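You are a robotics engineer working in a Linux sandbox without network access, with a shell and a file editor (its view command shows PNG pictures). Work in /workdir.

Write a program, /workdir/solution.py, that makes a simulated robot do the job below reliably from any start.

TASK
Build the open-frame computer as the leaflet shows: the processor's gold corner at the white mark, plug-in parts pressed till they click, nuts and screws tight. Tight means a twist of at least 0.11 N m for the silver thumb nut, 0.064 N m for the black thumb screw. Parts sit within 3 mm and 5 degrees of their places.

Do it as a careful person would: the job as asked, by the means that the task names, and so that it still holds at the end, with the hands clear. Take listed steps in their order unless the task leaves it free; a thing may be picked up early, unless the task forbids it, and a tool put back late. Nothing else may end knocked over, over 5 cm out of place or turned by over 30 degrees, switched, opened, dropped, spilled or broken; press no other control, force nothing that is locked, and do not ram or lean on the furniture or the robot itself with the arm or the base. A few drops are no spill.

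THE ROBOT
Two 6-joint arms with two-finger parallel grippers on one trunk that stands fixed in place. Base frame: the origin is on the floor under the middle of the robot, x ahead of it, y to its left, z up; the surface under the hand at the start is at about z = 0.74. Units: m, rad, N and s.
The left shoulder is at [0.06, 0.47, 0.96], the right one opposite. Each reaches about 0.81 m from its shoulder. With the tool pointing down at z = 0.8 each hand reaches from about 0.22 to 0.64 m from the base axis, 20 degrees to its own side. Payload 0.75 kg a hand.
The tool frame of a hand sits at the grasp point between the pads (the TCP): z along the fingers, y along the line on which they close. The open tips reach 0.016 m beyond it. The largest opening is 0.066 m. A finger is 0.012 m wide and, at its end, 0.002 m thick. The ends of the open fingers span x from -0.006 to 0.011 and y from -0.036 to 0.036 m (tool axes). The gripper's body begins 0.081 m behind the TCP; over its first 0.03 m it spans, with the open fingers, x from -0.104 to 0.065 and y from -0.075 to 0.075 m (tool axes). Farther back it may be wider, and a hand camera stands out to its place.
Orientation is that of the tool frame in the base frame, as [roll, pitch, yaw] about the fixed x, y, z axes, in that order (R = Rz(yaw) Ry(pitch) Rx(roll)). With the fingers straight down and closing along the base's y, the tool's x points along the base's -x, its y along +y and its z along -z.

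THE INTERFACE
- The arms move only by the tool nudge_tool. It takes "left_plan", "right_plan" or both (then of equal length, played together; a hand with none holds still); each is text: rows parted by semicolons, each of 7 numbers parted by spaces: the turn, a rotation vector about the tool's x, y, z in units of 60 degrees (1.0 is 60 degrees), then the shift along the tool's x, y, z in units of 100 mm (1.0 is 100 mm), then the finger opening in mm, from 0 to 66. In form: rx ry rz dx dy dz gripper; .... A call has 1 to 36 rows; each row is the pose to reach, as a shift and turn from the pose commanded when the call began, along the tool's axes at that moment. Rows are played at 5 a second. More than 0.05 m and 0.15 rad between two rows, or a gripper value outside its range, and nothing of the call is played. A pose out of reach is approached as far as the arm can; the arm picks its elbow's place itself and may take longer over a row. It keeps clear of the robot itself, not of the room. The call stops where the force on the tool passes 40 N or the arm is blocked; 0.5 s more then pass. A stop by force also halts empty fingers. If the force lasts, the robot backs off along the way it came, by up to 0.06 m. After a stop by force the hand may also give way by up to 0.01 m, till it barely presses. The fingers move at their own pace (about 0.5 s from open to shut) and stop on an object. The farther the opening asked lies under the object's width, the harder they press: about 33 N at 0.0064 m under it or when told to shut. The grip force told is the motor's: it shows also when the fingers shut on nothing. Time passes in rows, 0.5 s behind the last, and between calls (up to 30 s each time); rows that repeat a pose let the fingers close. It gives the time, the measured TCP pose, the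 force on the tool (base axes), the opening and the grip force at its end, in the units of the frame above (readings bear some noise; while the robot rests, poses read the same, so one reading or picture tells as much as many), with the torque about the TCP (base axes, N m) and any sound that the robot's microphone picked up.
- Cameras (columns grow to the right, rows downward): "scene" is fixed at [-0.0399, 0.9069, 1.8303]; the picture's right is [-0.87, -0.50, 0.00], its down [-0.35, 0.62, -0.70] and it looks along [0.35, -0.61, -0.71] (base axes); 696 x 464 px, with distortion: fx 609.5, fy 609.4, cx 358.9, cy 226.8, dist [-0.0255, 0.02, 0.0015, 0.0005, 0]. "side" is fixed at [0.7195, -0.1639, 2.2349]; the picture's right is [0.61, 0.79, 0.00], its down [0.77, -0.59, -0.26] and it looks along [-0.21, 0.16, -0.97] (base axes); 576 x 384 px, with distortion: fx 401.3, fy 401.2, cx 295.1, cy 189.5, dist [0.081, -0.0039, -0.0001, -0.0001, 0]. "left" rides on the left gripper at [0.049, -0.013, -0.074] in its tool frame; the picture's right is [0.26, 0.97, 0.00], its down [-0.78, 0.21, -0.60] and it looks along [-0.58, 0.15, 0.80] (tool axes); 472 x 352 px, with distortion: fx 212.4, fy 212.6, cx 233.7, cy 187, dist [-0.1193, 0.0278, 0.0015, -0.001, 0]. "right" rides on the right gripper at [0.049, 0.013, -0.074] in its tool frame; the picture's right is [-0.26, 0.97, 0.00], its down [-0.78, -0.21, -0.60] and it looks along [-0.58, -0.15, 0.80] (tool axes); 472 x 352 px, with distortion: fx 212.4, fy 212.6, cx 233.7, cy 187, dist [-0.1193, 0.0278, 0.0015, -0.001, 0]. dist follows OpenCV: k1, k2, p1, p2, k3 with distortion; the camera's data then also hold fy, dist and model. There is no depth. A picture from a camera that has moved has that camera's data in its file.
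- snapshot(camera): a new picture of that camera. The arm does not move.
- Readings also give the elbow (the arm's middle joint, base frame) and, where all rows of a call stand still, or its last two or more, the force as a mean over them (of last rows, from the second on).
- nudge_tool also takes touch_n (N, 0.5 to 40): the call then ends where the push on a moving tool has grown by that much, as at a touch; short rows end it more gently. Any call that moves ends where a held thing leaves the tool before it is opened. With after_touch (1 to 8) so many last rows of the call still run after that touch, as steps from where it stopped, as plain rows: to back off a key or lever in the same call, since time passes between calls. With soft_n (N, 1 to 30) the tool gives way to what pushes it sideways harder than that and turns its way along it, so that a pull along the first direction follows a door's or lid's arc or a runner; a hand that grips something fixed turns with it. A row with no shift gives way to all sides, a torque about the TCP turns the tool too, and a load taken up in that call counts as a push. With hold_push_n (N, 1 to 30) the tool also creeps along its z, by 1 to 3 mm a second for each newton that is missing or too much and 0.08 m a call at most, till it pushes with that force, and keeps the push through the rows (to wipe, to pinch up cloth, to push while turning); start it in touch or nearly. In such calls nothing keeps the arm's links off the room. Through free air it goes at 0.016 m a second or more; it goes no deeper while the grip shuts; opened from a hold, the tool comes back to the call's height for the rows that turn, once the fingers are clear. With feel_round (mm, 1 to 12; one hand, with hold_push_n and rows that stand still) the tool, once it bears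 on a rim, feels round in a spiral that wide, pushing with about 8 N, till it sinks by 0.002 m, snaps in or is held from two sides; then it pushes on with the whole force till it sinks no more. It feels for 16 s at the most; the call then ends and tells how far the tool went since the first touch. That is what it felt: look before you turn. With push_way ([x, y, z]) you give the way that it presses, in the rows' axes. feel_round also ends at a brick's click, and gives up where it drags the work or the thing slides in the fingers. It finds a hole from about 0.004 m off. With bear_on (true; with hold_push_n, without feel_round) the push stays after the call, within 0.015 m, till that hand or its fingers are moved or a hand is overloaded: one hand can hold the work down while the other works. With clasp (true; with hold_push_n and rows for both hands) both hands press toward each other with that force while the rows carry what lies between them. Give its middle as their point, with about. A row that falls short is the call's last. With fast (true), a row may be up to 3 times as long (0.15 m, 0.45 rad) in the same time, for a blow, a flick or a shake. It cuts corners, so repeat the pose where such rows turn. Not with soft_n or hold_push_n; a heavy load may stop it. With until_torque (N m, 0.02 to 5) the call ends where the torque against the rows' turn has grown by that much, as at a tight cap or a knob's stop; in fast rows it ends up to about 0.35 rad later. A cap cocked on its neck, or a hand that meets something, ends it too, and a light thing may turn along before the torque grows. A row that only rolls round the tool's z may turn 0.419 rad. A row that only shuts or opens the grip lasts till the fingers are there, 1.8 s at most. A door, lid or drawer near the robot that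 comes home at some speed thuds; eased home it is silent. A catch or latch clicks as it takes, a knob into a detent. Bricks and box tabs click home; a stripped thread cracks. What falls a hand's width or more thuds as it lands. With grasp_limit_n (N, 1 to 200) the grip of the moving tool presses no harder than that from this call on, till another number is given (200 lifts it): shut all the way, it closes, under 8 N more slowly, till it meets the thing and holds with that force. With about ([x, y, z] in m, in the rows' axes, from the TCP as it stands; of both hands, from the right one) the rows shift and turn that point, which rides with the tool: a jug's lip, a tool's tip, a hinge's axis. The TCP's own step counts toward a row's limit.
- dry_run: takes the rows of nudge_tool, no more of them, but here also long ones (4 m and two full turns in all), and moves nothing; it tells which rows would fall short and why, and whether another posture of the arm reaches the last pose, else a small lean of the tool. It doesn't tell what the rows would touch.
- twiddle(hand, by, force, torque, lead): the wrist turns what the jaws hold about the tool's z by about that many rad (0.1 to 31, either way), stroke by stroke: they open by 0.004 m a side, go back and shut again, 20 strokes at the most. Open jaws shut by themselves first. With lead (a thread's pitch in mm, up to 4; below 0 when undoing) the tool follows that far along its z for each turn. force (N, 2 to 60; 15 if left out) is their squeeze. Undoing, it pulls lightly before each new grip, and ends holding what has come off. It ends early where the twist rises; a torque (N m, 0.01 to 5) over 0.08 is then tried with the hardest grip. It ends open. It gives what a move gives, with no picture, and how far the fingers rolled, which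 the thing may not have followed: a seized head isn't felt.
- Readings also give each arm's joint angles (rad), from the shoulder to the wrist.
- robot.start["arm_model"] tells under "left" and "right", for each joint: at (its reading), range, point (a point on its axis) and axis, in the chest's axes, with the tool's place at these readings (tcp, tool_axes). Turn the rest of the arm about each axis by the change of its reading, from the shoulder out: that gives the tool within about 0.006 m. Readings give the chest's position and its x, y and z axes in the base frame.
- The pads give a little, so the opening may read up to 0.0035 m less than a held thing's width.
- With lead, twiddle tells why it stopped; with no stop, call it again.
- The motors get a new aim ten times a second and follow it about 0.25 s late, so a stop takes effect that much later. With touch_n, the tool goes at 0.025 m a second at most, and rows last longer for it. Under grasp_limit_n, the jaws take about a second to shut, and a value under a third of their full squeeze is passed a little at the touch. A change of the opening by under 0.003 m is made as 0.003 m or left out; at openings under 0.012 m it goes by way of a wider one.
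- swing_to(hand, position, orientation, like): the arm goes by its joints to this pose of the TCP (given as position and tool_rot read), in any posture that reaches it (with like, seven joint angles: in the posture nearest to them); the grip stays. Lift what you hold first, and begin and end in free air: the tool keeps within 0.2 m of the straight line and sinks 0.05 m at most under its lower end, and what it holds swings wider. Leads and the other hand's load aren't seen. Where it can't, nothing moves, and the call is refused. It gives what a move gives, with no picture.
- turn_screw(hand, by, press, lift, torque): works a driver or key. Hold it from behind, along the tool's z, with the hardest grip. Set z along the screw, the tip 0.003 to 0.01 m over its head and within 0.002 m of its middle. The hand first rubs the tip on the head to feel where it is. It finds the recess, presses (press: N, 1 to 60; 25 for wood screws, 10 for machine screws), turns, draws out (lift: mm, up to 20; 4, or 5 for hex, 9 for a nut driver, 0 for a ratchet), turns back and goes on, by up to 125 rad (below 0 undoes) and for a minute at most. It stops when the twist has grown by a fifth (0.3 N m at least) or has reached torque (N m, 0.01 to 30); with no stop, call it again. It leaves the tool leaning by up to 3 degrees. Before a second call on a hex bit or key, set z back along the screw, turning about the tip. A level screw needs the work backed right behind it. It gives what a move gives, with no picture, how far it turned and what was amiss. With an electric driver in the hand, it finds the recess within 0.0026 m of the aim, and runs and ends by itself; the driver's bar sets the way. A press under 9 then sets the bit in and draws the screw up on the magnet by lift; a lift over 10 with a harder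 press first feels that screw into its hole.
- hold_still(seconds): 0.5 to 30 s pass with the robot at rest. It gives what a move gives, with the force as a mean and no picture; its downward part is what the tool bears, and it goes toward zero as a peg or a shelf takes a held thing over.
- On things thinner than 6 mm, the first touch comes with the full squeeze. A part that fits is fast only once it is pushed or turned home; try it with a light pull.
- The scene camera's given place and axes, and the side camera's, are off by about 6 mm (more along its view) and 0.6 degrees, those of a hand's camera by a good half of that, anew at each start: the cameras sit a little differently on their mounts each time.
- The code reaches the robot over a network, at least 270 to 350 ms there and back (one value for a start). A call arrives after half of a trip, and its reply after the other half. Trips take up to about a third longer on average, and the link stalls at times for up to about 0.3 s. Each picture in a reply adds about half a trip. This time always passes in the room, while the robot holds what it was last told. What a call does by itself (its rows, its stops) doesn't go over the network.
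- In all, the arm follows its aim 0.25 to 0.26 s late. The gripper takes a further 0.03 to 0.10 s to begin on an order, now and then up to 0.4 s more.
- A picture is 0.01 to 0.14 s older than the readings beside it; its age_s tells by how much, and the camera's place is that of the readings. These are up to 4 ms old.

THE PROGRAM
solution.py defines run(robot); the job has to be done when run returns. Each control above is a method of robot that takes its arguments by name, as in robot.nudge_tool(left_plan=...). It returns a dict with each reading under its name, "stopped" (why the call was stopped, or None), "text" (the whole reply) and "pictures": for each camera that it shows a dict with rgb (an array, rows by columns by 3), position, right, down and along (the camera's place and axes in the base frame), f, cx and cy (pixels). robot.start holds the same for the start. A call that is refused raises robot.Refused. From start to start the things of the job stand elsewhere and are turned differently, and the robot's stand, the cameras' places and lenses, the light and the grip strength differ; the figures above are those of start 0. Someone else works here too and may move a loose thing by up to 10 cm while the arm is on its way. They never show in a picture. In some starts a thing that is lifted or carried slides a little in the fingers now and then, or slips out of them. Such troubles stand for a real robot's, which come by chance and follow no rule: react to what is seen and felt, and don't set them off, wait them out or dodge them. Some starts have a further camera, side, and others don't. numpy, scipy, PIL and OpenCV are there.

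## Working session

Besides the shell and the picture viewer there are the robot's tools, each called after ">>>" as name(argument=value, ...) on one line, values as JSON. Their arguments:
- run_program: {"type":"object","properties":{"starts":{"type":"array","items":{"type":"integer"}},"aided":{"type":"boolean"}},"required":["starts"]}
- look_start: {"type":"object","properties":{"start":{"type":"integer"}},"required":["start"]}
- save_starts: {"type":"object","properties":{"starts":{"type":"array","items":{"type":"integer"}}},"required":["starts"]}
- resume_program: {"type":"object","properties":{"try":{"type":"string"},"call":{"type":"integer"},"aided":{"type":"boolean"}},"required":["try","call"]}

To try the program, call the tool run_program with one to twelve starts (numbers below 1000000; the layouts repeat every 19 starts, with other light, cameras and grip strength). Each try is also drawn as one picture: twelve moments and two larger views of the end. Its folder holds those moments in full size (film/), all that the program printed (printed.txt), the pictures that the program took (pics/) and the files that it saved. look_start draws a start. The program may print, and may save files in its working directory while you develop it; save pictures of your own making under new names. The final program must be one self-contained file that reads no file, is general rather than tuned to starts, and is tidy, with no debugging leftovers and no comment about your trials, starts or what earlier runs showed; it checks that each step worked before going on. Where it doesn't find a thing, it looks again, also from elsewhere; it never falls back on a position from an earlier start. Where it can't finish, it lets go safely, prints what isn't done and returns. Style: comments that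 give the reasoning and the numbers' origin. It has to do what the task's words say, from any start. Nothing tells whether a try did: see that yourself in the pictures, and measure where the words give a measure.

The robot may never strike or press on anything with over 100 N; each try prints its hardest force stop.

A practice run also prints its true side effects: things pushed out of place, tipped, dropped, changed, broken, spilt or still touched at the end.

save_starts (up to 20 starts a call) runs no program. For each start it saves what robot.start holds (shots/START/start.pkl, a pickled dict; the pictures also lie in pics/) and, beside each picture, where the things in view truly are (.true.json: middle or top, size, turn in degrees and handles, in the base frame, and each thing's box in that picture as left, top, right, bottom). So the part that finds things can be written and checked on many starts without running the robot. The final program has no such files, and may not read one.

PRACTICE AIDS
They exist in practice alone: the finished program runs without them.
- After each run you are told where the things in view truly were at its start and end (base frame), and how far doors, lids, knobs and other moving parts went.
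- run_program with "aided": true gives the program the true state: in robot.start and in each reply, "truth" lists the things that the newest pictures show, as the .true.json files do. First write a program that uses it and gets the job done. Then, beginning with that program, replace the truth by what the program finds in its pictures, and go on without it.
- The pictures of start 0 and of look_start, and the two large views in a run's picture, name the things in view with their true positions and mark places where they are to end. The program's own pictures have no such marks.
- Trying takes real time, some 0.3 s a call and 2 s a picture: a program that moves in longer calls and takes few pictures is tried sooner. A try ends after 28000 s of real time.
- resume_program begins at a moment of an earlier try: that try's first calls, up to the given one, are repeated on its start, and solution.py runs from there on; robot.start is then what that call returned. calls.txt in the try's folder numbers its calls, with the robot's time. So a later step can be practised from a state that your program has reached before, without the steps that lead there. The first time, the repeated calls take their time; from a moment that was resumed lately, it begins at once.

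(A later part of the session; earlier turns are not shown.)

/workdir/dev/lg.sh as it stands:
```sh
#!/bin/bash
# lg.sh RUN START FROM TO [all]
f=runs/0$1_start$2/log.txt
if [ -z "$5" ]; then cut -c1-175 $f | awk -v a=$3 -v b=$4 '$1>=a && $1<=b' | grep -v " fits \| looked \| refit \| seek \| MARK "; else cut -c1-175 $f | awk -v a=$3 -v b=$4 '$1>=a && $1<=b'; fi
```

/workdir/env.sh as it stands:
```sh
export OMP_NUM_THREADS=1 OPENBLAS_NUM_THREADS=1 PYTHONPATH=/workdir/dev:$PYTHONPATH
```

```bash
cd /workdir; . ./env.sh; for s in 171 172 173 176 178 180 181 183 184 185 188 189; do echo "== $s"; awk '/STEP screw 1/{f=1} /STEP disk/{f=0} f' runs/030_start$s/log.txt | grep -E "LEG|TROUBLE|TOOK|let go|FAILED" | cut -c1-170; done
```

```text
== 171
657 1708 LEG screw 1 right 2.04 True [-0.393 -0.306 -0.867] [-0.016 0.866 -0.499] [0.455 -0.125 0.862] [0.001 -0.004 1] True 
689 1772 let go [-0.4 -0.7 5.5] [-0.499 0.266 0.085]
783 2054 TOOK screw 1 382 real 3.72e+03 cpu 207
793 2076 LEG screw 2 right 27.1 False [-0.242 0.027 -0.97] [-0.242 0.027 -0.97] [0.334 -0.455 0.763] [-0.016 0 -1] True SHOVE
817 2163 LEG screw 2 right 8.92 False [0.555 -0.422 -0.717] [0.505 -0.494 -0.707] [0.397 -0.335 0.754] [-1 0 0] True 
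848 2229 LEG screw 2 right 1.66 True [-0.362 0.338 -0.869] [-0.012 0.867 -0.499] [0.517 -0.125 0.863] [0.002 -0.004 1] True 
884 2304 let go [0.5 -0.7 5.6] [0.413 -0.763 0.046]
933 2469 TOOK screw 2 415 real 4.46e+03 cpu 283
== 172
638 1684 LEG screw 1 right 6.16 True [-0.147 -0.309 -0.94] [0.421 0.907 0.003] [0.457 -0.23 0.862] [0.003 0 1] True 
667 1748 let go [-0.3 -0.5 5.4] [-1.2 -0.2 0.2]
713 1912 TOOK screw 1 267 real 3.45e+03 cpu 202
727 1942 LEG screw 2 right 0.821 True [-0.254 -0.052 -0.966] [0.067 0.253 -0.965] [0.519 -0.228 0.862] [-0.001 -0.003 1] True 
757 2000 let go [-0.1 0.1 5.7] [0.094 -0.359 0.291]
807 2170 TOOK screw 2 258 real 3.96e+03 cpu 211
== 173
612 1607 LEG screw 1 right 6.2 True [-0.132 -0.002 -0.991] [0.247 0.96 -0.129] [0.465 -0.179 0.862] [0.002 -0.001 1] True 
644 1678 let go [0.3 -0.3 4.8] [0.479 -0.959 0.259]
704 1879 TOOK screw 1 308 real 3.49e+03 cpu 205
724 1941 LEG screw 2 right 16.2 False [-0.41 0.123 -0.904] [-0.41 0.123 -0.904] [0.254 -0.44 0.747] [-1 0 0.014] True SHOVE
745 2017 LEG screw 2 right 10.8 True [-0.317 -0.127 -0.94] [0.162 0.987 0.002] [0.527 -0.178 0.862] [0.002 -0 1] True 
776 2094 let go [0.6 -0.6 5.2] [-0.426 -0.779 0.506]
857 2335 TOOK screw 2 456 real 4.37e+03 cpu 281
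== 176
1179 2916 LEG screw 1 right 10.9 False [-0.259 -0.014 -0.966] [-0.154 0.208 -0.966] [0.342 -0.428 0.752] [-1 0 0] True 
1203 2978 LEG screw 1 right 1.95 True [-0.404 -0.283 -0.87] [-0.003 0.867 -0.499] [0.454 -0.232 0.862] [0.001 -0.001 1] True 
1235 3039 let go [0.2 -0.5 5.7] [-0.453 -0.349 0.377]
1285 3207 TOOK screw 1 328 real 5.71e+03 cpu 332
1301 3242 LEG screw 2 right 7.94 False [-0.141 0.219 -0.966] [-0.236 -0.106 -0.966] [0.358 -0.497 0.752] [-1 0 0] True 
1312 3282 TROUBLE screw 2 the fingers do not hold the part
1382 3444 LEG screw 2 right 9.18 False [-0.244 -0.011 -0.97] [-0.244 -0.011 -0.97] [0.451 -0.505 0.752] [-1 0 0.011] True SHOVE
1415 3531 LEG screw 2 right 8.43 False [-0.121 0.212 -0.97] [-0.121 0.212 -0.97] [0.49 -0.49 0.752] [-1 0 0.011] True SHOVE
1448 3620 LEG screw 2 right 9.41 False [0.117 0.214 -0.97] [0.117 0.214 -0.97] [0.458 -0.497 0.753] [-1 0 -0.001] True SHOVE
1489 3730 LEG screw 2 right 9.46 False [-0.241 0.041 -0.97] [-0.241 0.041 -0.97] [0.477 -0.41 0.752] [-1 0 0.012] True SHOVE
1527 3845 LEG screw 2 right 8.46 False [-0.035 0.241 -0.97] [-0.035 0.241 -0.97] [0.558 -0.49 0.752] [-1 0 -0.007] True SHOVE
1562 3958 LEG screw 2 right 7.18 False [-0.145 0.196 -0.97] [-0.145 0.196 -0.97] [0.507 -0.515 0.752] [-1 0 -0.013] True SHOVE
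1593 4053 LEG screw 2 right 10.5 False [-0.029 0.127 -0.991] [0.007 0.13 -0.991] [0.373 -0.468 0.752] [-1 0 0] True 
1600 4094 TROUBLE screw 2 the fingers do not hold the part
1607 4108 FAILED screw 2                  ~~~~~~~~~~^^^^^^^^
1612 4120 TOOK screw 2 913 real 6.87e+03 cpu 543
== 178
866 2221 LEG screw 1 right 5.11 True [-0.103 0.065 -0.993] [-0.008 0.991 0.131] [0.449 -0.128 0.862] [0.001 -0.002 1] True 
902 2296 let go [-0.4 -0.3 5.3] [-0.06 -0.843 -0.036]
956 2472 TOOK screw 1 273 real 4.32e+03 cpu 378
968 2502 LEG screw 2 right 4.34 True [-0.264 -0.514 -0.816] [-0.078 0.863 -0.499] [0.511 -0.128 0.862] [0.002 -0.002 1] True 
999 2562 let go [0.1 0.4 6] [1.7 0.1 -0.3]
1067 2746 TOOK screw 2 275 real 4.82e+03 cpu 391
== 180
1097 2597 LEG screw 1 right 6.92 False [-0.264 -0.194 -0.945] [-0.264 -0.194 -0.945] [0.243 -0.305 0.752] [-1 0 0.019] True SHOVE
1122 2663 LEG screw 1 right 1.71 True [0.119 -0.488 -0.865] [-0.008 0.867 -0.498] [0.455 -0.125 0.862] [0.002 -0 1] True 
1156 2731 let go [-0.1 -1.6 5.4] [-3 -0.1 0.5]
1210 2906 TOOK screw 1 340 real 5.13e+03 cpu 377
1224 2940 LEG screw 2 right 3.9 True [-0.35 -0.348 -0.869] [-0.007 0.867 -0.498] [0.516 -0.125 0.862] [0.002 -0 1] True 
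1263 3018 let go [0.6 -2.2 4.8] [-2.8 -0.4 0.2]
1323 3204 TOOK screw 2 298 real 5.62e+03 cpu 389
== 181
728 1872 LEG screw 1 right 6.48 True [-0.107 0.053 -0.993] [-0.004 0.991 0.131] [0.452 -0.129 0.862] [-0 -0.002 1] True 
763 1943 let go [-0.1 -0.3 5.4] [0.042 -0.267 -0.029]
825 2135 TOOK screw 1 306 real 3.97e+03 cpu 242
843 2182 LEG screw 2 right 0.963 True [-0.213 -0.151 -0.965] [0.068 0.25 -0.966] [0.515 -0.129 0.862] [0.002 0.001 1] True 
876 2245 let go [-0.8 -0.5 6] [-1.6 1.1 -0.1]
958 2484 TOOK screw 2 350 real 4.63e+03 cpu 255
== 183
1153 2845 LEG screw 1 right 7 False [-0.284 0.293 -0.913] [-0.274 -0.268 -0.924] [0.323 -0.367 0.752] [-1 0 0] True 
1161 2872 TROUBLE screw 1 something is in the way of the hand
1179 2911 LEG screw 1 right 6.68 False [-0.406 -0.136 -0.904] [-0.406 -0.136 -0.904] [0.231 -0.355 0.753] [-1 0 -0.01] True SHOVE
1197 2964 LEG screw 1 right 19.1 False [-0.416 -0.1 -0.904] [-0.416 -0.1 -0.904] [0.24 -0.377 0.746] [-1 0 0.022] True SHOVE
1226 3069 TROUBLE screw 1 no way to take the screw to its place
1242 3137 LEG screw 1 right 8.95 False [-0.554 0.418 -0.72] [0.068 -0.704 -0.707] [0.352 -0.336 0.752] [-1 0 0] True 
1249 3154 TROUBLE screw 1 the fingers do not hold the part
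1269 3201 LEG screw 1 right 12 False [-0.684 -0.136 -0.716] [0.322 -0.63 -0.707] [0.36 -0.36 0.752] [-1 0 0] True 
1293 3253 LEG screw 1 right 1.44 True [-0.227 0.456 -0.86] [-0.219 0.839 -0.498] [0.448 -0.133 0.861] [0.002 -0.003 1] True 
1334 3332 let go [0.4 -1.1 5.3] [-2.2 -0.6 -0.3]
1398 3530 TOOK screw 1 820 real 6.29e+03 cpu 494
1511 3879 TROUBLE screw 2 the screw was not found
1594 4142 LEG screw 2 right 10.7 False [-0.126 0.209 -0.97] [-0.126 0.209 -0.97] [0.484 -0.297 0.752] [-1 0 0.019] True SHOVE
1690 4434 FAILED screw 2 6 * MM))
1696 4448 TOOK screw 2 918 real 7.46e+03 cpu 708
== 184
859 2146 LEG screw 1 right 2.7 True [0.183 -0.198 -0.963] [-0.004 0.966 -0.259] [0.448 -0.128 0.862] [0 -0.001 1] True 
888 2204 let go [0 -0.4 5.1] [-1.4 -0.5 0.3]
950 2405 TOOK screw 1 287 real 4.57e+03 cpu 331
966 2449 LEG screw 2 right 1.96 True [-0.387 0.322 -0.864] [-0.002 0.866 -0.5] [0.51 -0.129 0.862] [0 -0.002 1] True 
1016 2581 TROUBLE screw 2 the screw does not go in
1022 2589 LEG screw 2 right 0.851 True [-0.023 0.944 -0.328] [-0.004 0.961 -0.277] [0.511 -0.127 0.862] [0 -0.002 1] True 
1062 2668 let go [1.7 -1.2 2.6] [3.3 0.7 0]
1087 2726 TROUBLE screw 2 the screw is not on its thread
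1126 2808 TROUBLE screw 2 the screw is not on its thread
1157 2902 LEG screw 2 right 8.39 False [-0.062 0.322 -0.945] [-0.062 0.322 -0.945] [0.512 -0.251 0.754] [-1 0 -0.005] True SHOVE
1195 2998 LEG screw 2 right 9.15 False [-0.02 0.243 -0.97] [-0.02 0.243 -0.97] [0.505 -0.247 0.753] [-1 0 0.016] True SHOVE
1228 3079 LEG screw 2 right 9.79 False [-0.244 -0.013 -0.97] [-0.244 -0.013 -0.97] [0.509 -0.246 0.753] [-1 0 -0.002] True SHOVE
1272 3193 LEG screw 2 right 9.25 False [0.08 0.525 -0.847] [0.08 0.525 -0.847] [0.506 -0.247 0.753] [-1 0 0.002] True SHOVE
1307 3285 LEG screw 2 right 10.8 False [-0.327 0.012 -0.945] [-0.327 0.012 -0.945] [0.485 -0.251 0.753] [-1 0 0.002] True SHOVE
1310 3305 FAILED screw 2 bda: backed(thing.T @ grip, depth + 5 * MM), loose, 2.5 * MM, 5 * MM, 2)
1316 3316 TOOK screw 2 912 real 5.89e+03 cpu 430
== 185
717 1868 LEG screw 1 right 10.9 False [-0.271 -0.27 -0.924] [-0.271 -0.27 -0.924] [0.257 -0.301 0.752] [-1 0 0.003] True SHOVE
745 1946 LEG screw 1 right 9.55 False [-0.218 -0.109 -0.97] [-0.218 -0.109 -0.97] [0.246 -0.326 0.751] [-1 0 0.012] True SHOVE
775 2037 LEG screw 1 right 14.4 True [-0.345 0.1 -0.933] [0.089 0.988 -0.128] [0.454 -0.084 0.862] [0.003 0.001 1] True 
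806 2128 let go [-0 1.2 5.4] [4.3 -0.7 -0.2]
863 2308 TOOK screw 1 468 real 4.04e+03 cpu 328
880 2351 LEG screw 2 right 1.22 True [-0.366 -0.107 -0.925] [0.381 0.001 -0.925] [0.516 -0.085 0.861] [-0.003 -0 1] True 
913 2421 let go [0.5 0.1 6.1] [0.6 -2.2 -0.3]
968 2599 TOOK screw 2 291 real 4.56e+03 cpu 341
== 188
838 2335 LEG screw 1 right 7.99 False [-0.531 0.475 -0.701] [-0.214 0.674 -0.707] [0.316 -0.294 0.753] [-1 0 0] True 
845 2362 TROUBLE screw 1 something is in the way of the hand
859 2402 LEG screw 1 right 8.89 False [-0.373 0.328 -0.868] [-0.125 0.484 -0.866] [0.329 -0.332 0.753] [-1 0 0] True 
882 2457 LEG screw 1 right 1.86 True [0.123 -0.481 -0.868] [-0.226 0.837 -0.499] [0.407 -0.082 0.862] [0.002 -0 1] True 
915 2519 let go [-0.3 -0.1 5.9] [-0.14 -0.028 0.265]
986 2736 TOOK screw 1 435 real 5.1e+03 cpu 820
997 2770 LEG screw 2 right 19.4 False [-0.327 -0.012 -0.945] [-0.327 -0.012 -0.945] [0.233 -0.36 0.753] [-1 0 -0.023] True SHOVE
1023 2866 LEG screw 2 right 14.8 False [-0.516 0.128 -0.847] [-0.516 0.128 -0.847] [0.237 -0.366 0.753] [-1 0 0.003] True SHOVE
1123 3144 LEG screw 2 right 2.36 True [-0.39 0.01 -0.921] [-0.003 0.924 -0.381] [0.471 -0.078 0.862] [0.002 -0 1] True 
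1144 3188 TROUBLE screw 2 something is in the way of the hand
1150 3196 LEG screw 2 right 1.22 True [-0.001 0.921 -0.39] [-0.001 0.964 -0.265] [0.471 -0.081 0.862] [0.002 -0.001 1] True 
1157 3212 TROUBLE screw 2 something is in the way of the hand
1163 3220 LEG screw 2 right 0.72 True [-0.009 0.959 -0.283] [0.002 0.771 -0.637] [0.47 -0.081 0.862] [0.002 -0.001 1] True 
1196 3286 let go [1 -2.7 4.7] [-0.774 0.36 -0.428]
1210 3313 TROUBLE screw 2 the screw is not on its thread
1241 3393 TROUBLE screw 2 no way to take the screw to its place
1269 3503 TROUBLE screw 2 no way to take the screw to its place
1294 3611 TROUBLE screw 2 no way to take the screw to its place
1297 3641 FAILED screw 2 6 * MM))
1303 3652 TOOK screw 2 916 real 6.67e+03 cpu 1.14e+03
== 189
```

```bash
cd /workdir; . ./env.sh; dev/lg.sh 30 176 1285 1450 | cut -c1-200; cat dev/show.py
```

```text
1285 3207 TOOK screw 1 328 real 5.71e+03 cpu 332
1285 3207 STEP screw 2
1291 3219 marks s0.45@293,-483 s0.31@208,-425 s0.24@206,-560 s0.24@209,-242 s0.06@204,-364
1293 3224 inspect screw 2 0.508 0.439 [290 -480.9 752.4] [0.5 -0.866 0]
1295 3228 inspect screw 2 0.504 0.44 [290 -480.9 752.4] [0.5 -0.866 0]
1297 3232 inspect screw 2 0.499 0.43 [290 -480.9 752.4] [0.5 -0.866 0]
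1299 3238 inspect screw 2 0.446 0.446 [290 -482.3 752.4] [0.5 -0.866 0]
1301 3242 inspect screw 2 0.445 0.437 [290.7 -482.3 752.4] [0.5 -0.866 0]
1301 3242 as other 0.144
1301 3242 LEG screw 2 right 7.94 False [-0.141 0.219 -0.966] [-0.236 -0.106 -0.966] [0.358 -0.497 0.752] [-1 0 0] True 
1304 3266 confirm screw 2 0.481
1306 3269 settle [0.9 2.4 -0.3] [0.33 -0.437 0.21]
1307 3272 settle [-0.117 0.043 0.512] [0.078 -0.008 -0.058]
1309 3275 settle [1.1 -0.6 0.6] [-0.025 -0.308 -0.295]
1310 3278 settle [-0.7 1.1 -0.2] [0.136 0.103 0.299]
1311 3280 settle [0.709 -0.364 0.265] [-0.019 0.017 0.124]
1312 3282   * nudge_tool None heard: thud
1312 3282 shut 0 3.8
1312 3282 TROUBLE screw 2 the fingers do not hold the part
1313 3283   * nudge_tool None heard: thud
1322 3299 marks s0.49@208,-225 s0.26@207,-357 s0.19@318,-512 s0.17@210,-406 s0.00@206,-572
1324 3305 inspect screw 2 0.194 0.191 [210 -231.6 746.7] [0.978 0.208 0]
1326 3309 inspect screw 2 0 -0.0249 [199.5 -364.4 756.8] [0 0 1]
1328 3312 inspect screw 2 0.269 0.238 [317.8 -510.6 752.4] [-0.914 -0.407 0]
1330 3317 inspect screw 2 0.354 0.296 [317.8 -512 752.4] [-0.809 -0.588 0]
1332 3320 inspect screw 2 0.339 0.278 [317.1 -509.9 752.4] [-0.914 -0.407 0]
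1334 3326 inspect screw 2 0.348 0.294 [316.4 -509.9 752.4] [-0.914 -0.407 0]
1336 3332 inspect screw 2 0.268 0.222 [317.1 -509.9 752.4] [-0.914 -0.407 0]
1338 3338 inspect screw 2 0 0 [203 -413.1 756.8] [0 0 1]
1346 3353 marks s0.54@206,-393 s0.42@206,-355 s0.12@371,-395 s0.11@208,-566 s0.09@382,-399
1348 3359 inspect screw 2 0.182 0.177 [207.7 -385.8 746.7] [-0.5 0.866 0]
1350 3363 inspect screw 2 0.305 0.273 [369.4 -393.3 752.4] [-0.978 0.208 0]
1352 3369 inspect screw 2 0.139 0.131 [368.7 -392.6 752.4] [-0.978 0.208 0]
1354 3373 inspect screw 2 0 0 [200.6 -572.6 756.8] [0 0 1]
1356 3377 inspect screw 2 0.126 0.102 [382 -400.8 752.4] [-0.105 0.995 0]
1372 3416 marks s0.46@456,-475 s0.24@458,-389 s0.19@201,-171 s0.19@371,-396 s0.12@204,-210
1374 3423 inspect screw 2 0.363 0.354 [454.3 -471.8 765.6] [-0.914 -0.407 0]
1376 3427 inspect screw 2 0.375 0.367 [454.3 -472.5 752.4] [-0.809 -0.588 0]
1378 3434 inspect screw 2 0.369 0.329 [455.7 -472.5 752.4] [-0.809 -0.588 0]
1380 3438 inspect screw 2 0.306 0.305 [455.7 -472.5 752.4] [-0.809 -0.588 0]
1382 3444 inspect screw 2 0.323 0.322 [455 -472.5 752.3] [-0.809 -0.588 0]
1382 3444 as other 0.0806
1382 3444 LEG screw 2 right 9.18 False [-0.244 -0.011 -0.97] [-0.244 -0.011 -0.97] [0.451 -0.505 0.752] [-1 0 0.011] True SHOVE
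1382 3444    truth black thumb screw 3.44e+03 [0.453 -0.23 0.868] -100 0 [0.856 0.879]
1382 3444    truth black thumb screw 3.44e+03 [0.131 -0.47 0.007] -156 90 [-0.003 0.017]
1384 3458 confirm screw 2 0.556
1386 3462 settle [-1.5 -1.1 -1.5] [0.27 0.138 -0.037]
1388 3465 settle [-0.617 0.405 0.525] [-0.035 -0.044 0.149]
1389 3469 shove [1.1 -1.7 -1] [2.9 -1.2 1.8] [-16.8 -41.8 0.2] -0.485
1390 3474 shoved [-25.7 -42.4 -6.4] -0.368 [-3.2 0 -2]
1394 3479 inspect screw 2 0.183 0.176 [434.7 -516.9 752.4] [0.978 0.208 0]
1396 3484 inspect screw 2 0.0878 0.0677 [427.7 -519 756.8] [0 0 1]
1397 3484    truth black thumb screw 3.48e+03 [0.453 -0.23 0.868] -100 0 [0.856 0.879]
1397 3484    truth black thumb screw 3.48e+03 [0.131 -0.47 0.007] -156 90 [-0.003 0.017]
1405 3503 marks s0.41@451,-480 s0.38@320,-506 s0.34@451,-392 s0.17@363,-399 s0.16@387,-397
1407 3507 inspect screw 2 0.468 0.423 [446.6 -474.8 752.3] [-0.809 -0.588 0]
1409 3514 inspect screw 2 0.459 0.331 [448.7 -476.9 752.3] [-0.809 -0.588 0]
1411 3521 inspect screw 2 0.399 0.324 [449.4 -476.9 752.3] [-0.809 -0.588 0]
1413 3526 inspect screw 2 0.339 0.291 [449.4 -476.2 752.3] [-0.809 -0.588 0]
1415 3531 inspect screw 2 0.311 0.278 [449.4 -476.2 752.3] [-0.809 -0.588 0]
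1415 3531 as other 0.107
1415 3531 LEG screw 2 right 8.43 False [-0.121 0.212 -0.97] [-0.121 0.212 -0.97] [0.49 -0.49 0.752] [-1 0 0.011] True SHOVE
1415 3531    truth black thumb screw 3.53e+03 [0.453 -0.23 0.868] -100 0 [0.856 0.879]
1415 3531    truth black thumb screw 3.53e+03 [0.131 -0.47 0.007] -156 90 [-0.003 0.017]
1417 3548 confirm screw 2 0.473
1419 3552 settle [0.203 0.504 -0.221] [-0.056 0.292 0.362]
1421 3555 settle [0.1 -0.2 1.1] [0.069 -0.288 -0.019]
1422 3558 settle [0.9 -0.5 1.1] [0.03 -0.129 0.103]
1423 3560 settle [0.041 -0.281 0.449] [0.027 0.076 0.122]
1424 3563 shove [-0.9 -0.4 -1.4] [1.7 -0.5 2.5] [28.5 -24.3 0.3] -0.0811
1425 3567 shoved [27 -26.2 -0.7] 0.0382 [-2.2 1.1 -0.1]
1429 3573 inspect screw 2 0 0 [467.5 -509.2 756.8] [0 0 1]
1430 3573    truth black thumb screw 3.57e+03 [0.453 -0.23 0.868] -100 0 [0.856 0.879]
1430 3573    truth black thumb screw 3.57e+03 [0.131 -0.47 0.007] -156 90 [-0.003 0.017]
1438 3592 marks s0.41@455,-475 s0.40@518,-471 s0.40@449,-388 s0.17@385,-397 s0.13@361,-397
1440 3597 inspect screw 2 0.364 0.359 [449.2 -476.1 752.3] [-0.914 -0.407 0]
1442 3603 inspect screw 2 0.387 0.359 [449.2 -475.4 752.3] [0.809 -0.588 0]
1444 3608 inspect screw 2 0.389 0.34 [449.9 -474.7 752.3] [0.809 -0.588 0]
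1446 3613 inspect screw 2 0.387 0.369 [451.3 -474 752.3] [0.914 -0.407 0]
1448 3620 inspect screw 2 0.338 0.315 [449.9 -476.1 752.3] [0.809 -0.588 0]
1448 3620 as other 0.0385
1448 3620 LEG screw 2 right 9.41 False [0.117 0.214 -0.97] [0.117 0.214 -0.97] [0.458 -0.497 0.753] [-1 0 -0.001] True SHOVE
1448 3620    truth black thumb screw 3.62e+03 [0.453 -0.23 0.868] -100 0 [0.856 0.879]
1448 3620    truth black thumb screw 3.62e+03 [0.131 -0.47 0.007] -156 90 [-0.003 0.017]
1450 3639 confirm screw 2 0.39
"""show.py RUN n,n,n [names] [half] : pictures of a run with the fitted models"""
from replay import *
from mock import Mock
import os
S=build.load('z'); _c=os.getcwd(); os.chdir('/tmp'); exec(open('/workdir/dev/wrap.py').read(),S.__dict__); os.chdir(_c)
import replay; replay.S=S
def records(f):
    with open(f,'rb') as h:
        while True:
            try: yield pickle.load(h)
            except EOFError: return
def rundir(r): return r if os.path.isdir(r) else glob.glob(f'/workdir/runs/*{r.split("_")[0]}_start{r.split("_")[1]}')[0]
def views(r): return {v['n']:v for v in records(rundir(r)+'/views.pkl')}
def calls(r): return {c[0]:c for c in records(rundir(r)+'/calls.pkl')}
def bench(r,rec,cls=None):
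    B=(cls or getattr(S,'Builder',S.Handler))(Mock(int(rundir(r).split('start')[-1].split('_')[0])%19)); S.restore_state(B,rec['state']); return B,B.arms[rec['side']=='right']
def zoomed(v,p,names,half=.05,size=380):
    px,d=v.project(np.array(p)); r=half*v.f/d; sc=size/2/r; k=4 if sc>3 else 2
    im=overlay(v,names,k) if names else cv2.resize((255*(v.rgb/255.)**(1/1.4)).astype(np.uint8),None,fx=k,fy=k,interpolation=cv2.INTER_CUBIC); c=(px+.5)*k
    return np.ascontiguousarray(cv2.warpAffine(im,np.array([[sc/k,0,size/2-c[0]*sc/k],[0,sc/k,size/2-c[1]*sc/k]]),(size,size))[::-1,::-1])
def grid(ims,cols=4):
    ims=list(ims)
    while len(ims)%cols and len(ims)>cols: ims.append(ims[0]*0)
    save(np.vstack([np.hstack(ims[i:i+cols]) for i in range(0,len(ims),cols)]))
def label(im,t): cv2.putText(im,str(t),(4,16),0,.55,(255,255,0),1); return im
def truths(r,name):
    for n,c in calls(r).items():
        for t in c[3].get('truth') or []:
            if name in t['name']: yield n,t['centre'],t['yaw'],t['tilt']
if __name__=='__main__':
    ims=[]; names=sys.argv[2].split(','); half=float(sys.argv[3])/1000
    for spec in sys.argv[1].split('+'):
        r,ns=spec.split(':'); V=views(r)
        for n in (min(V,key=lambda k:abs(k-int(x))) for x in ns.split(",")):
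            B,arm=bench(r,V[n]); B.link.robot.snapshot=lambda camera:{'pictures':{camera:V[n]['pic']}}
            th=[B.things[k] for k in names]; v=B.refresh(B.glance(arm,*[t for t in th if t.found]))
            nm=[k for k in names if k in v.scene] if len(sys.argv)<5 else []
            ims.append(label(zoomed(v,S.apply(th[0].T,th[0].part.shape.centre),nm,half) if half else np.ascontiguousarray(overlay(v,nm or [arm.side+' fingers'],1)[::-1,::-1][40:-40,40:-40]),f'{r} {n}'))
    grid(ims,4 if half else 3)
```

```bash
cd /workdir; . ./env.sh; cat src/i_small.py
```

```text
# ----------------------------------------------------------------------------------------------
# Nuts and screws are too small and too plain for a search by colour. They are spotted as marks on
# the bare table or tray, and then every way that they can lie is tried in close pictures.
# ----------------------------------------------------------------------------------------------

def blurred(image, sigma):
    return cv2.GaussianBlur(image.astype(np.float32), (0, 0), sigma)


def square(half):
    return np.stack(np.meshgrid(*[np.arange(-half, half + 1.0)] * 2), -1)


def lies(kind, step):
    """Turns of a nut or screw, about step degrees apart. A nut may also lean on an edge, or rest on its cone."""
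    tilts = (0, 16, 47, 90, 180) if kind == 'nut' else (0, 90, 180)
    return np.array([rz(yaw) @ ry(tilt) for tilt in tilts
                     for yaw in np.linspace(0, 360, max(1, int(360 * np.sin(tilt * DEG) / step)), endpoint=False)])


class Match:
    """How well a nut or screw fits one picture, for each of some turns and each shift of up to 11 pixels round a place."""
    SHIFT, HALF = 11, 28

    def __init__(self, kind, evidence, place, turns):
        view, part = evidence.view, PARTS[kind]
        pixel, depth = view.project(place)
        self.view, self.pixel, self.scale = view, pixel, view.f / depth * MM
        shiny, dark = self.signs(kind, evidence, square(self.HALF + self.SHIFT) + pixel.round())
        shifts = square(self.SHIFT).reshape(-1, 2) / self.scale * MM @ view.T[:3, :2].T
        patch = square(self.HALF) + pixel.round()
        rays = view.rays(patch)
        # The camera's own place is only good to about 1.5 mm.
        slack = -0.03 * ((square(4) / self.scale / 1.5) ** 2).sum(-1)
        self.scores = []
        for R in turns:
            view.scene[kind] = part.shape, pose(R, place - R @ part.centre)
            far, _, material, normal = view.cast(patch, {kind: view.scene[kind]})
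            area = (far < view.lookup(evidence.depth, patch) + 12 * MM) / self.scale ** 2
            # Metal only stands out where it mirrors what is overhead, not where it mirrors the ground.
            sky = 0.5 + 0.5 * (rays - 2 * (rays * normal).sum(-1, keepdims=True) * normal)[..., 2] / np.linalg.norm(rays, axis=-1)
            score = sum(cv2.matchTemplate(np.float32(sign), np.float32(weight * (material == MATERIAL[name])), cv2.TM_CCORR)
                        for sign, weight, name in ((shiny, area * sky, 'metal'), (dark, area, 'black')))
            edges = Edges(view, kind, view.scene[kind][1], 0.7)
            if edges.count >= 8:
                edges.weight = np.maximum(edges.weight, 0.7)
                score += edges.score(np.c_[shifts, 0 * shifts]).reshape(score.shape) / (edges.weight.sum() + 5)
            # As a nut, anything scores some 0.25 more. With that taken off, the two kinds can be compared.
            self.scores.append(grey_dilation(score - 0.25 * (kind == 'nut'), structure=slack, mode='nearest'))
        del view.scene[kind]

    def signs(self, kind, evidence, pixels):
        """What a square mm of metal, and one of black, adds to the score at these pixels (weights set on close pictures).

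        The ends of a nut are told by the spot of its hole, those of a screw by the bright streak of its stem.
        """
        light, metal, black = (self.view.lookup(plane, pixels) for plane in (
            self.view.image[..., 0], evidence.gain(MATERIAL['metal']), evidence.gain(MATERIAL['black'])))
        if kind == 'nut':  # Unlike a thin shadow, a hole is darker than what lies on both sides of it along any line.
            grid = square(int(4 * self.scale))
            lines = (np.abs(grid @ rz(np.arange(0, 180, 30))[:, :2, 0].T) < 0.6) & ((grid ** 2).sum(-1) < len(grid) ** 2 / 4)[..., None]
            dark, bright = (np.min([cv2.morphologyEx(light, hat, np.uint8(line)) for line in lines.T], 0)
                            for hat in (cv2.MORPH_BLACKHAT, cv2.MORPH_TOPHAT))
            # It is the brighter of the two where the face round it mirrors something dark.
            return 1e-3 * metal, 0.07 * (np.minimum(np.maximum(dark, 0.6 * bright), 0.7) - 0.12)
        disc = cv2.getStructuringElement(cv2.MORPH_ELLIPSE, (int(6.5 * self.scale) | 1,) * 2)
        return 2e-3 * metal + 0.017 * np.minimum(cv2.morphologyEx(light, cv2.MORPH_TOPHAT, disc), 0.8), 4e-4 * black

    def at(self, turn_index, places):
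        cells = np.float32(self.view.project(places)[0] - self.pixel + self.SHIFT)
        return cv2.remap(self.scores[turn_index], cells[None], None, cv2.INTER_LINEAR)[0]


Spot = collections.namedtuple('Spot', 'score kind T place')


class Surveyor(Finder):
    # In close pictures a nut scores 0.25 or more and a bare place 0.16 at most; a screw 0.39 or more and a shadow up to 0.29.
    SMALL_GOOD = {'nut': 0.21, 'screw': 0.33}

    def ground(self):
        """The map of heights, without pins and the like."""
        return cv2.medianBlur(self.heights(), 5)

    def marks(self, kind, evidence, region, count):
        """Places where the ground differs from the ground round it: darker for a screw, brighter or in hue for a nut."""
        step = 1.5 * MM
        xy = np.stack(np.meshgrid(*(np.arange(a, b, step) for a, b in zip(*region))), -1)
        height, heat, sights = self.ground()[MAP.cells(xy)], 0, 0.5
        for e in evidence:
            pixels, depth = e.view.project(np.dstack([xy, TABLE + height]))
            image = cv2.remap(e.image, np.float32(pixels), None, cv2.INTER_LINEAR)
            sight = e.view.inside(pixels) & (depth > 0.04) & (depth < e.view.lookup(e.depth, pixels) + 5 * MM)
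            odd, plain = np.zeros(height.shape), np.zeros(height.shape)
            for level in (0, 6, 17.5):  # the table, a tray, and the screws' block or the board
                flat = weight = cv2.erode(np.uint8(sight & (np.abs(height / MM - level) < 2)), np.ones((3, 3)))
                for _ in range(2):
                    off = image - blurred(image * weight[..., None], 10) / (blurred(weight, 10)[..., None] + 1e-6)
                    weight = flat * np.exp(-(off ** 2).sum(-1) / 0.1)
                sign = (np.maximum(off[..., 0], 0) + 1.5 * np.linalg.norm(off[..., 1:], axis=-1) - 0.08 if kind == 'nut'
                        else -off[..., 0] - 0.15)
                odd, plain = odd + flat * np.clip(sign, 0, 0.45), plain + flat
            spot = blurred(odd, 3.3) / np.maximum(blurred(plain, 3.3), 0.5) - 0.8 * blurred(odd, 10) / np.maximum(blurred(plain, 10), 0.3)
            # The part's middle is some 7 mm up, so it shows against the ground behind it.
            behind = np.float32((xy + (xy - e.T[:2, 3]) * 7 * MM / (e.T[2, 3] - TABLE) - xy[0, 0]) / step)
            seen = cv2.remap(np.minimum(2 * blurred(plain, 3.3), 1), behind, None, cv2.INTER_LINEAR)
            heat, sights = heat + cv2.remap(spot, behind, None, cv2.INTER_LINEAR) * seen, sights + seen
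        heat = np.float32(heat / sights)
        peaks = (heat >= cv2.dilate(heat, np.ones((11, 11)))) & (heat > 0.01)
        return np.dstack([xy, TABLE + height + 7 * MM])[peaks][np.argsort(-heat[peaks])[:count]]

    def ranking(self, kind, matches, place, turns):
        """For each turn the best score and pose within 7 mm of a place, resting on the ground; the best first."""
        part, xy, ground = PARTS[kind], square(10).reshape(-1, 2) * 0.7 * MM + place[:2], self.ground()
        levels = np.concatenate([spread_by(ground, np.ones((3, 3)))[MAP.cells(xy)] for spread_by in (cv2.erode, cv2.dilate)])
        points = part.shape.points - part.centre
        thick, ranked = np.linalg.norm(points[:, :2], axis=1) > 3 * MM, []
        for k, R in enumerate(turns):
            # A screw's stem may reach down into a hole.
            places = np.c_[np.r_[xy, xy], TABLE + np.maximum(levels - (points[thick] @ R[2]).min(), -(points @ R[2]).min())]
            scores = np.mean([match.at(k, places) for match in matches], 0) - 0.04 * (R[2, 2] < -0.9)
            ranked.append(Spot(scores.max(), kind, pose(R, places[scores.argmax()] - R @ part.centre), places[scores.argmax()]))
        return sorted(ranked, key=lambda spot: -spot.score)

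    def best_lie(self, kind, evidence, place, step):
        turns = lies(kind, step)
        return self.ranking(kind, [Match(kind, e, place, turns) for e in evidence], place, turns)[0]

    def loose_small(self):
        return [thing for thing in self.things.values() if thing.kind in ('nut', 'screw') and not (thing.base or thing.arm)]

    @staticmethod
    def leniency(thing):
        """A part that was sought in vain may lie in a shadow. If less is asked, at worst the fingers shut on nothing."""
        return min(0.025 * thing.misfits, 0.08)

    def inspect(self, thing, place):
        """Looks closely at a place, from above and then from the sides, until one way of lying clearly wins."""
        for each in self.loose_small():
            each.found &= each is not thing and norm(each.centre - place) > 14 * MM
        turns, evidence, matches = lies(thing.kind, 12), [], []
        for margin in (np.inf, 0.2, 0.12, 0.06, 0):
            views = [e.view for e in evidence]
            evidence += self.evidence([self.look(place, 0.125, (60, 45, 75) if views else (85, 75, 60), place[None], views)])
            matches.append(Match(thing.kind, evidence[-1], place, turns))
            best, *others = self.ranking(thing.kind, matches, place, turns)
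            place, rival = best.place, next(spot for spot in others if spot.T[:3, 2] @ best.T[:3, 2] < 0.8)
            self.note('inspect', thing.name, best.score, rival.score, place * 1e3, best.T[:3, 2])
            if best.score < self.SMALL_GOOD[thing.kind] - 0.1 / len(evidence) - self.leniency(thing):
                return False
            if best.score - rival.score >= margin:
                break
        other = self.best_lie('screw' if thing.kind == 'nut' else 'nut', evidence[:3], place, 20)
        self.note('as other', other.score)
        if other.score > best.score:
            return False
        about = lever(best.T[:3, 3] - place)
        doubt = about @ spread(np.array([2, 2, 1]), np.array([3, 3, 6])) @ about.T
        return self.adopt(thing, self.weigh(thing, evidence, best.T, doubt, lying=False), -np.inf)

    def sweep(self, region):
        """Views from 0.19 m that cover a region between them."""
        counts = np.ceil((region[1] - region[0]) / (0.18, 0.13)).astype(int)
        views = []
        for cell in np.ndindex(*counts):
            with contextlib.suppress(Trouble):
                place = np.r_[region[0] + (region[1] - region[0]) * (cell + np.array(0.5)) / counts, TABLE + 6 * MM]
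                views.append(self.look(place, 0.19, (80, 65), earlier=views[-1:]))
        return views

    def spot_small(self, region):
        """The likely places of the loose nuts and screws in a region. They are put there roughly, to keep the fingers off them."""
        views, loose, spots = self.sweep(region), self.loose_small(), []
        self.check_trays()
        for thing in loose:
            thing.found &= not within(region, thing.centre)
        evidence = self.evidence(views)
        for kind in sorted({thing.kind for thing in loose}):
            for place in self.marks(kind, evidence, region, 8 if kind == 'nut' else 5):
                sights = [e for e in evidence if e.at(place[None], np.zeros(1, int))[2][0]]
                if sights:
                    spots.append(self.best_lie(kind, sorted(sights, key=lambda e: norm(e.T[:3, 3] - place))[:2], place, 45))
        spots = [spot for spot in sorted(spots, key=lambda spot: -spot.score)
                 if all(other.score < spot.score + 0.15 or norm(other.place - spot.place) > 14 * MM for other in spots)]
        self.note('marks', *[f'{spot.kind[0]}{spot.score:.2f}@{spot.place[0]*1e3:.0f},{spot.place[1]*1e3:.0f}' for spot in spots[:9]])
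        for spot, thing in itertools.product(spots, loose):
            vacant = all(norm(each.centre - spot.place) > 14 * MM for each in loose if each.found)
            if thing.kind == spot.kind and spot.score > self.SMALL_GOOD[spot.kind] and vacant and not thing.found:
                self.put(thing, spot.T, spread(3, 10))
        return spots

    def seek_small(self, thing, region, rejected):
        spots = [spot for spot in self.spot_small(region) if spot.kind == thing.kind and spot.score > 0.02
                 and all(norm(spot.place - place) > 10 * MM for place in rejected)]
        for spot in spots[:4]:
            if self.inspect(thing, spot.place):
                return
            rejected.append(spot.place)
        thing.found, thing.misfits = False, thing.misfits + 1
        raise Trouble(f'the {thing.kind} was not found')

    def home_region(self, thing):
        """Round the holder that a part belongs to, as far as it may have tumbled."""
        holder, local = HOLDERS.get(thing.name, ('right tray', at(-135, 0, 0)))
        return region_round((self.things[holder].T @ local)[:3, 3], (0.2, 0.2) if thing.name in HOLDERS else (0.085, 0.19))

    def find(self, thing):
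        """Seeks a thing round where it last was, then where it belongs, then farther and farther afield."""
        last, home, rejected = thing.centre, self.home_region(thing), []
        regions = [home, region_round(np.mean(home, 0), (0.22, 0.3))]
        if last[2] > TABLE:
            regions.insert(int(thing.part.round and within(home, last)), region_round(last, (0.13, 0.13)))
            regions.append(region_round(last, (0.25, 0.3)))
        for region in regions:
            with contextlib.suppress(Trouble):
                return self.seek_small(thing, region, rejected) if thing.part.round else self.seek(thing, region)
        raise Trouble(f'the {thing.kind} was not found')

    def find_gold(self, thing):
        """The processor's outline is the same after a quarter turn. Only the yellow of one corner tells how it lies."""
        turns, corner = pose(rz(np.arange(4) * 90)), np.array([(-18, 18, 2), (-18, 15, 2), (-15, 18, 2), (-16, 16, 2)]) * MM
        views, yellow = [], 0
        for _ in range(3):
            views.append(self.look(thing.centre, 0.125, (85, 75, 60), apply(thing.T @ turns, corner[0] + Z * 4 * MM), views, skip=thing))
            self.track(thing, views[-1])
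            yellow += views[-1].lookup(views[-1].image[..., 2], views[-1].project(apply(thing.T @ turns, corner))[0]).mean(1)
            self.note('gold', yellow)
            if np.diff(np.sort(yellow))[-1] > 0.5:  # Gold reads 1.3 or more, the board 0.5 at most.
                break
        thing.estimate.value = thing.estimate.value @ turns[np.argmax(yellow)]

    def confirm(self, thing, view):
        """Makes sure that a view shows a thing where it is believed to be."""
        if thing.part.round:
            thing.found = False
            match = Match(thing.kind, self.evidence([view])[0], thing.centre, [thing.T[:3, :3]])
            quality = match.at(0, thing.centre + np.insert(square(3).reshape(-1, 2), 2, 0, axis=1) * MM).max()
            thing.found = quality > 0.12 - self.leniency(thing)
            if thing.found:
                self.track(thing, view)
        else:
            least = 0.25 - 1.3 * self.leniency(thing)
            quality = self.track(thing, view, least).quality
            thing.found = quality > least
        self.note('confirm', thing.name, quality)
        if not thing.found:
            thing.misfits += 1
            raise Trouble(f'the {thing.kind} is not where it was')

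    def survey(self):
        """Looks over the bench from above the tallest thing, and finds everything on it."""
        views = {arm: [self.view(arm, self.link.start['pictures'][arm.side])] for arm in self.arms}
        for arm in self.arms:
            middle = np.array([0.41, 0.06 * arm.sign, TABLE])
            self.clear_for(arm, middle)
            self.go(arm, self.viewpoint(arm, middle, 0.36, (70, 60)))
            self.calibrate(arm)
            views[arm].append(self.glance(arm))
            if arm.side == 'left':
                self.find_fixed('frame', ((0.25, -0.25), (0.6, 0.25)), views[arm], 0.5)
            middle = self.things['frame'].centre[:2]
            for shift, distance, elevations in (((0, 0.31), 0.36, (80, 70)), ((0.17, 0.33), 0.34, (65, 55))):
                views[arm].append(self.look(np.r_[middle + shift * np.array([1, arm.sign]), TABLE], distance, elevations, arms=[arm]))
            beside = middle + [0, 0.31 * arm.sign]
            self.find_fixed(arm.side + ' tray', (beside - 0.15, beside + 0.15), views[arm], 0.42)
            evidence = self.evidence(views[arm][1:])
            for name, (holder, _) in HOLDERS.items():
                if holder == arm.side + ' tray':
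                    self.adopt(self.things[name], self.weigh(self.things[name], evidence, *self.in_holder(self.things[name])), 0.22)
        left, right = self.arms
        for name, region, arm, least in (('leaflet', ((0.6, -0.5), (0.9, 0.1)), right, 0.8), ('cloth', ((0.6, -0.1), (0.95, 0.5)), left, 0.2)):
            with contextlib.suppress(Trouble):
                self.find_fixed(name, region, views[arm][:], least)
        for thing in sorted(self.things.values(), key=lambda thing: -thing.part.shape.radius):
            if thing.name in HOLDERS and not thing.found:
                with contextlib.suppress(Trouble):
                    self.seek(thing, self.home_region(thing), views[self.arms[HOLDERS[thing.name][0] == 'right tray']])
        self.map_clutter(views[left][1:] + views[right][1:])
        self.floor = TABLE
        self.spot_small(self.home_region(self.things['nut 1']))
```

```bash
cd /workdir; . ./env.sh; grep -H -A2 " shut .* 3.8$" runs/0[23]*/log.txt | cut -c1-150 | head -70; dev/lg.sh 30 188 1123 1215 | cut -c1-170
```

```text
runs/028_start137/log.txt:999 2530 shut 2.4 3.8
runs/028_start137/log.txt-1001 2532 lifted 2.4 [1 0.1 2.9 -0 1.1 -0]
runs/028_start137/log.txt-1003 2537 tilt 2.06 [0.3 1.1 30.7]
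--
runs/028_start137/log.txt:1148 2971 shut 2.1 3.8
runs/028_start137/log.txt-1150 2973 lifted 2.1 [0.415 0.019 -0.812 -0.005 0.087 -0.006]
runs/028_start137/log.txt-1152 2980 tilt 1.38 [-2.1 -1.7 36.6]
--
runs/030_start171/log.txt:831 2195 shut 2.4 3.8
runs/030_start171/log.txt-833 2197 lifted 2.4 [-1.7 -0.3 -0 0.3 -0.2 -0.2]
runs/030_start171/log.txt-835 2204 tilt 0.34 [0.5 1.5 29]
--
runs/030_start176/log.txt:1312 3282 shut 0 3.8
runs/030_start176/log.txt-1312 3282 TROUBLE screw 2 the fingers do not hold the part
runs/030_start176/log.txt-1313 3283   * nudge_tool None heard: thud
--
runs/030_start183/log.txt:1249 3154 shut 7.5 3.8
runs/030_start183/log.txt-1249 3154 TROUBLE screw 1 the fingers do not hold the part
runs/030_start183/log.txt-1260 3176 marks s0.54@200,-149 s0.43@237,-380 s0.34@200,-335 s0.33@201,-300 s0.31@196,-131
--
runs/030_start183/log.txt:1276 3218 shut 2 3.8
runs/030_start183/log.txt-1278 3220 lifted 2 [0.559 -0 0.578 0 0.224 -0]
runs/030_start183/log.txt-1280 3226 tilt 0.676 [-2.6 -2 26.5]
--
runs/030_start188/log.txt:867 2431 shut 2.3 3.8
runs/030_start188/log.txt-869 2432 lifted 2.3 [0.1 -0.1 2.3 0.1 0.6 -0.2]
runs/030_start188/log.txt-871 2436 refit right tray 0.186 186 0.188 [0.301 -0.037 -0.184]
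1123 3144 inspect screw 2 0.485 0.211 [469 -522.6 746.7] [1 0 0]
1123 3144 as other 0.0855
1123 3144 LEG screw 2 right 2.36 True [-0.39 0.01 -0.921] [-0.003 0.924 -0.381] [0.471 -0.078 0.862] [0.002 -0 1] True 
1125 3150 confirm screw 2 0.533
1127 3154 settle [-2.8 -0.4 -1.1] [0.215 0.326 -0.137]
1129 3157 settle [2.1 0.3 3] [-0.032 -0.31 -0.083]
1131 3160 settle [-0.1 0.2 -1.9] [0.106 0.154 0.01]
1132 3162 settle [0.1 0.2 1.2] [0.007 -0.078 -0.06]
1133 3164 shut 12.7 14
1135 3166 lifted 12.7 [-1.1 0 -1.4 -0 -1.5 0]
1139 3177 over [1.2 2.3 39.6] [-0.772 0.237 0.04] [-3.8 -1.4 -2.5] 12.7
1141 3182 settle [-2.4 -2.9 -11.6] [-1.1 0.5 0.2]
1142 3185 settle [-2.2 -3.3 -11.5] [-1.2 0.8 0.1]
1143 3187 blocked [-2 -3.1 -11.3] [-4.2 -0.8 11]
1144 3188 TROUBLE screw 2 something is in the way of the hand
1148 3193 swing 0.13@-20 0.12@-7 0.09@-36 0.15@8 0.10@-28 0.12@-0
1150 3196 LEG screw 2 right 1.22 True [-0.001 0.921 -0.39] [-0.001 0.964 -0.265] [0.471 -0.081 0.862] [0.002 -0.001 1] True 
1155 3207 over [-1.6 -1.8 28.3] [0.4 1.2 0.1] [-2.7 -1.9 2.2] 12.7
1156 3211 blocked [-1.2 0.5 -8] [-7.5 -3.6 12.3]
1157 3212 TROUBLE screw 2 something is in the way of the hand
1161 3216 swing 0.09@-34 0.10@6 0.10@10 0.10@20 0.10@23 0.11@-23
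1163 3220 LEG screw 2 right 0.72 True [-0.009 0.959 -0.283] [0.002 0.771 -0.637] [0.47 -0.081 0.862] [0.002 -0.001 1] True 
1168 3231 over [-1.3 -3.1 26.9] [-0.144 0.149 0.344] [2.5 1.8 -0.8] 12.7
1170 3235 settle [0.6 -3.8 -3.6] [-0.13 0.581 -0.306]
1172 3238 settle [0.3 7.3 12] [1 -0.9 0.3]
1173 3241 settle [1.3 5.4 11.9] [1.1 -0.9 0.1]
1175 3243 settle [1.3 3.9 8.3] [0.221 -0.894 0.145]
1176 3243 hover [-1.6 -3.5 8.6] [-0.188 0.925 -0.143] [-3.4 -1.8 -1.7] 12.7
1178 3247 settle [-0.8 2.6 6.6] [-0.688 -0.256 -0.08]
1180 3250 settle [1.1 -0.6 2.6] [0.125 -0.264 0.02]
1181 3253 settle [0.6 -1.4 1.4] [-0 -0.074 0.116]
1182 3256 down [-1.5 -4.6 4.9] [-0.704 0.381 -0.354] [-6.5 -3.8 0.8] 12.7
1183 3261 ring [2.6 -2.9 3.9] [-0.181 0.051 -0.325] [0.5 -1.5 6.4] 12.7
1184 3266 ring [4.1 -2 3.6] [-0.111 -0.143 -0.706] [-1.7 -2.8 5.1] 12.7
1185 3271 ring [2.1 -1.5 3.8] [-0.276 -0.23 -0.618] [0 -2 5.2] 12.7
1186 3276 ring [0.4 -1.3 3.7] [-0.287 0.114 -0.637] [-0.5 -4.5 5.9] 12.7
1188 3276 seen [0.4 -1.6 3.5] [-0.721 0.225 -0.61] [-0.5 -4.5 5.9] 12.7
1189 3279 slid [0.4 -1.7 3.6] [-0.049 0.255 -0.258] [-2.1 -2.5 3.8] 12.7
1191 3279 home? [0.4 -4.1 4] [-1.9 0.2 -0.3] [-2.1 -2.5 3.8] 12.7
1196 3286 let go [1 -2.7 4.7] [-0.774 0.36 -0.428]
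1196 3286    truth black thumb screw 3.29e+03 [0.029 -0.618 0.007] 98 90 [-0.001 0.015]
1196 3286    truth black thumb screw 3.29e+03 [0.405 -0.083 0.868] -109 0 [0.856 0.879]
1201 3299 settle [-0.5 0.2 -1.1] [-0.111 0.024 0.163]
1203 3302 settle [0.2 -1.4 -3.8] [-0.265 0.261 -0.044]
1205 3305 settle [2.1 1.5 3.7] [0.526 -0.623 -0.148]
1207 3308 settle [0 -1.4 1.5] [-0.153 0.049 0.028]
1207 3308 twist right [0.001 0.003 -1] [-0 1.5 -1.5] [0.8 0.9 0.8 0 1.5 -0.9]
1209 3312 off [0.2 -1.4 1.3]
1210 3313 TROUBLE screw 2 the screw is not on its thread
```

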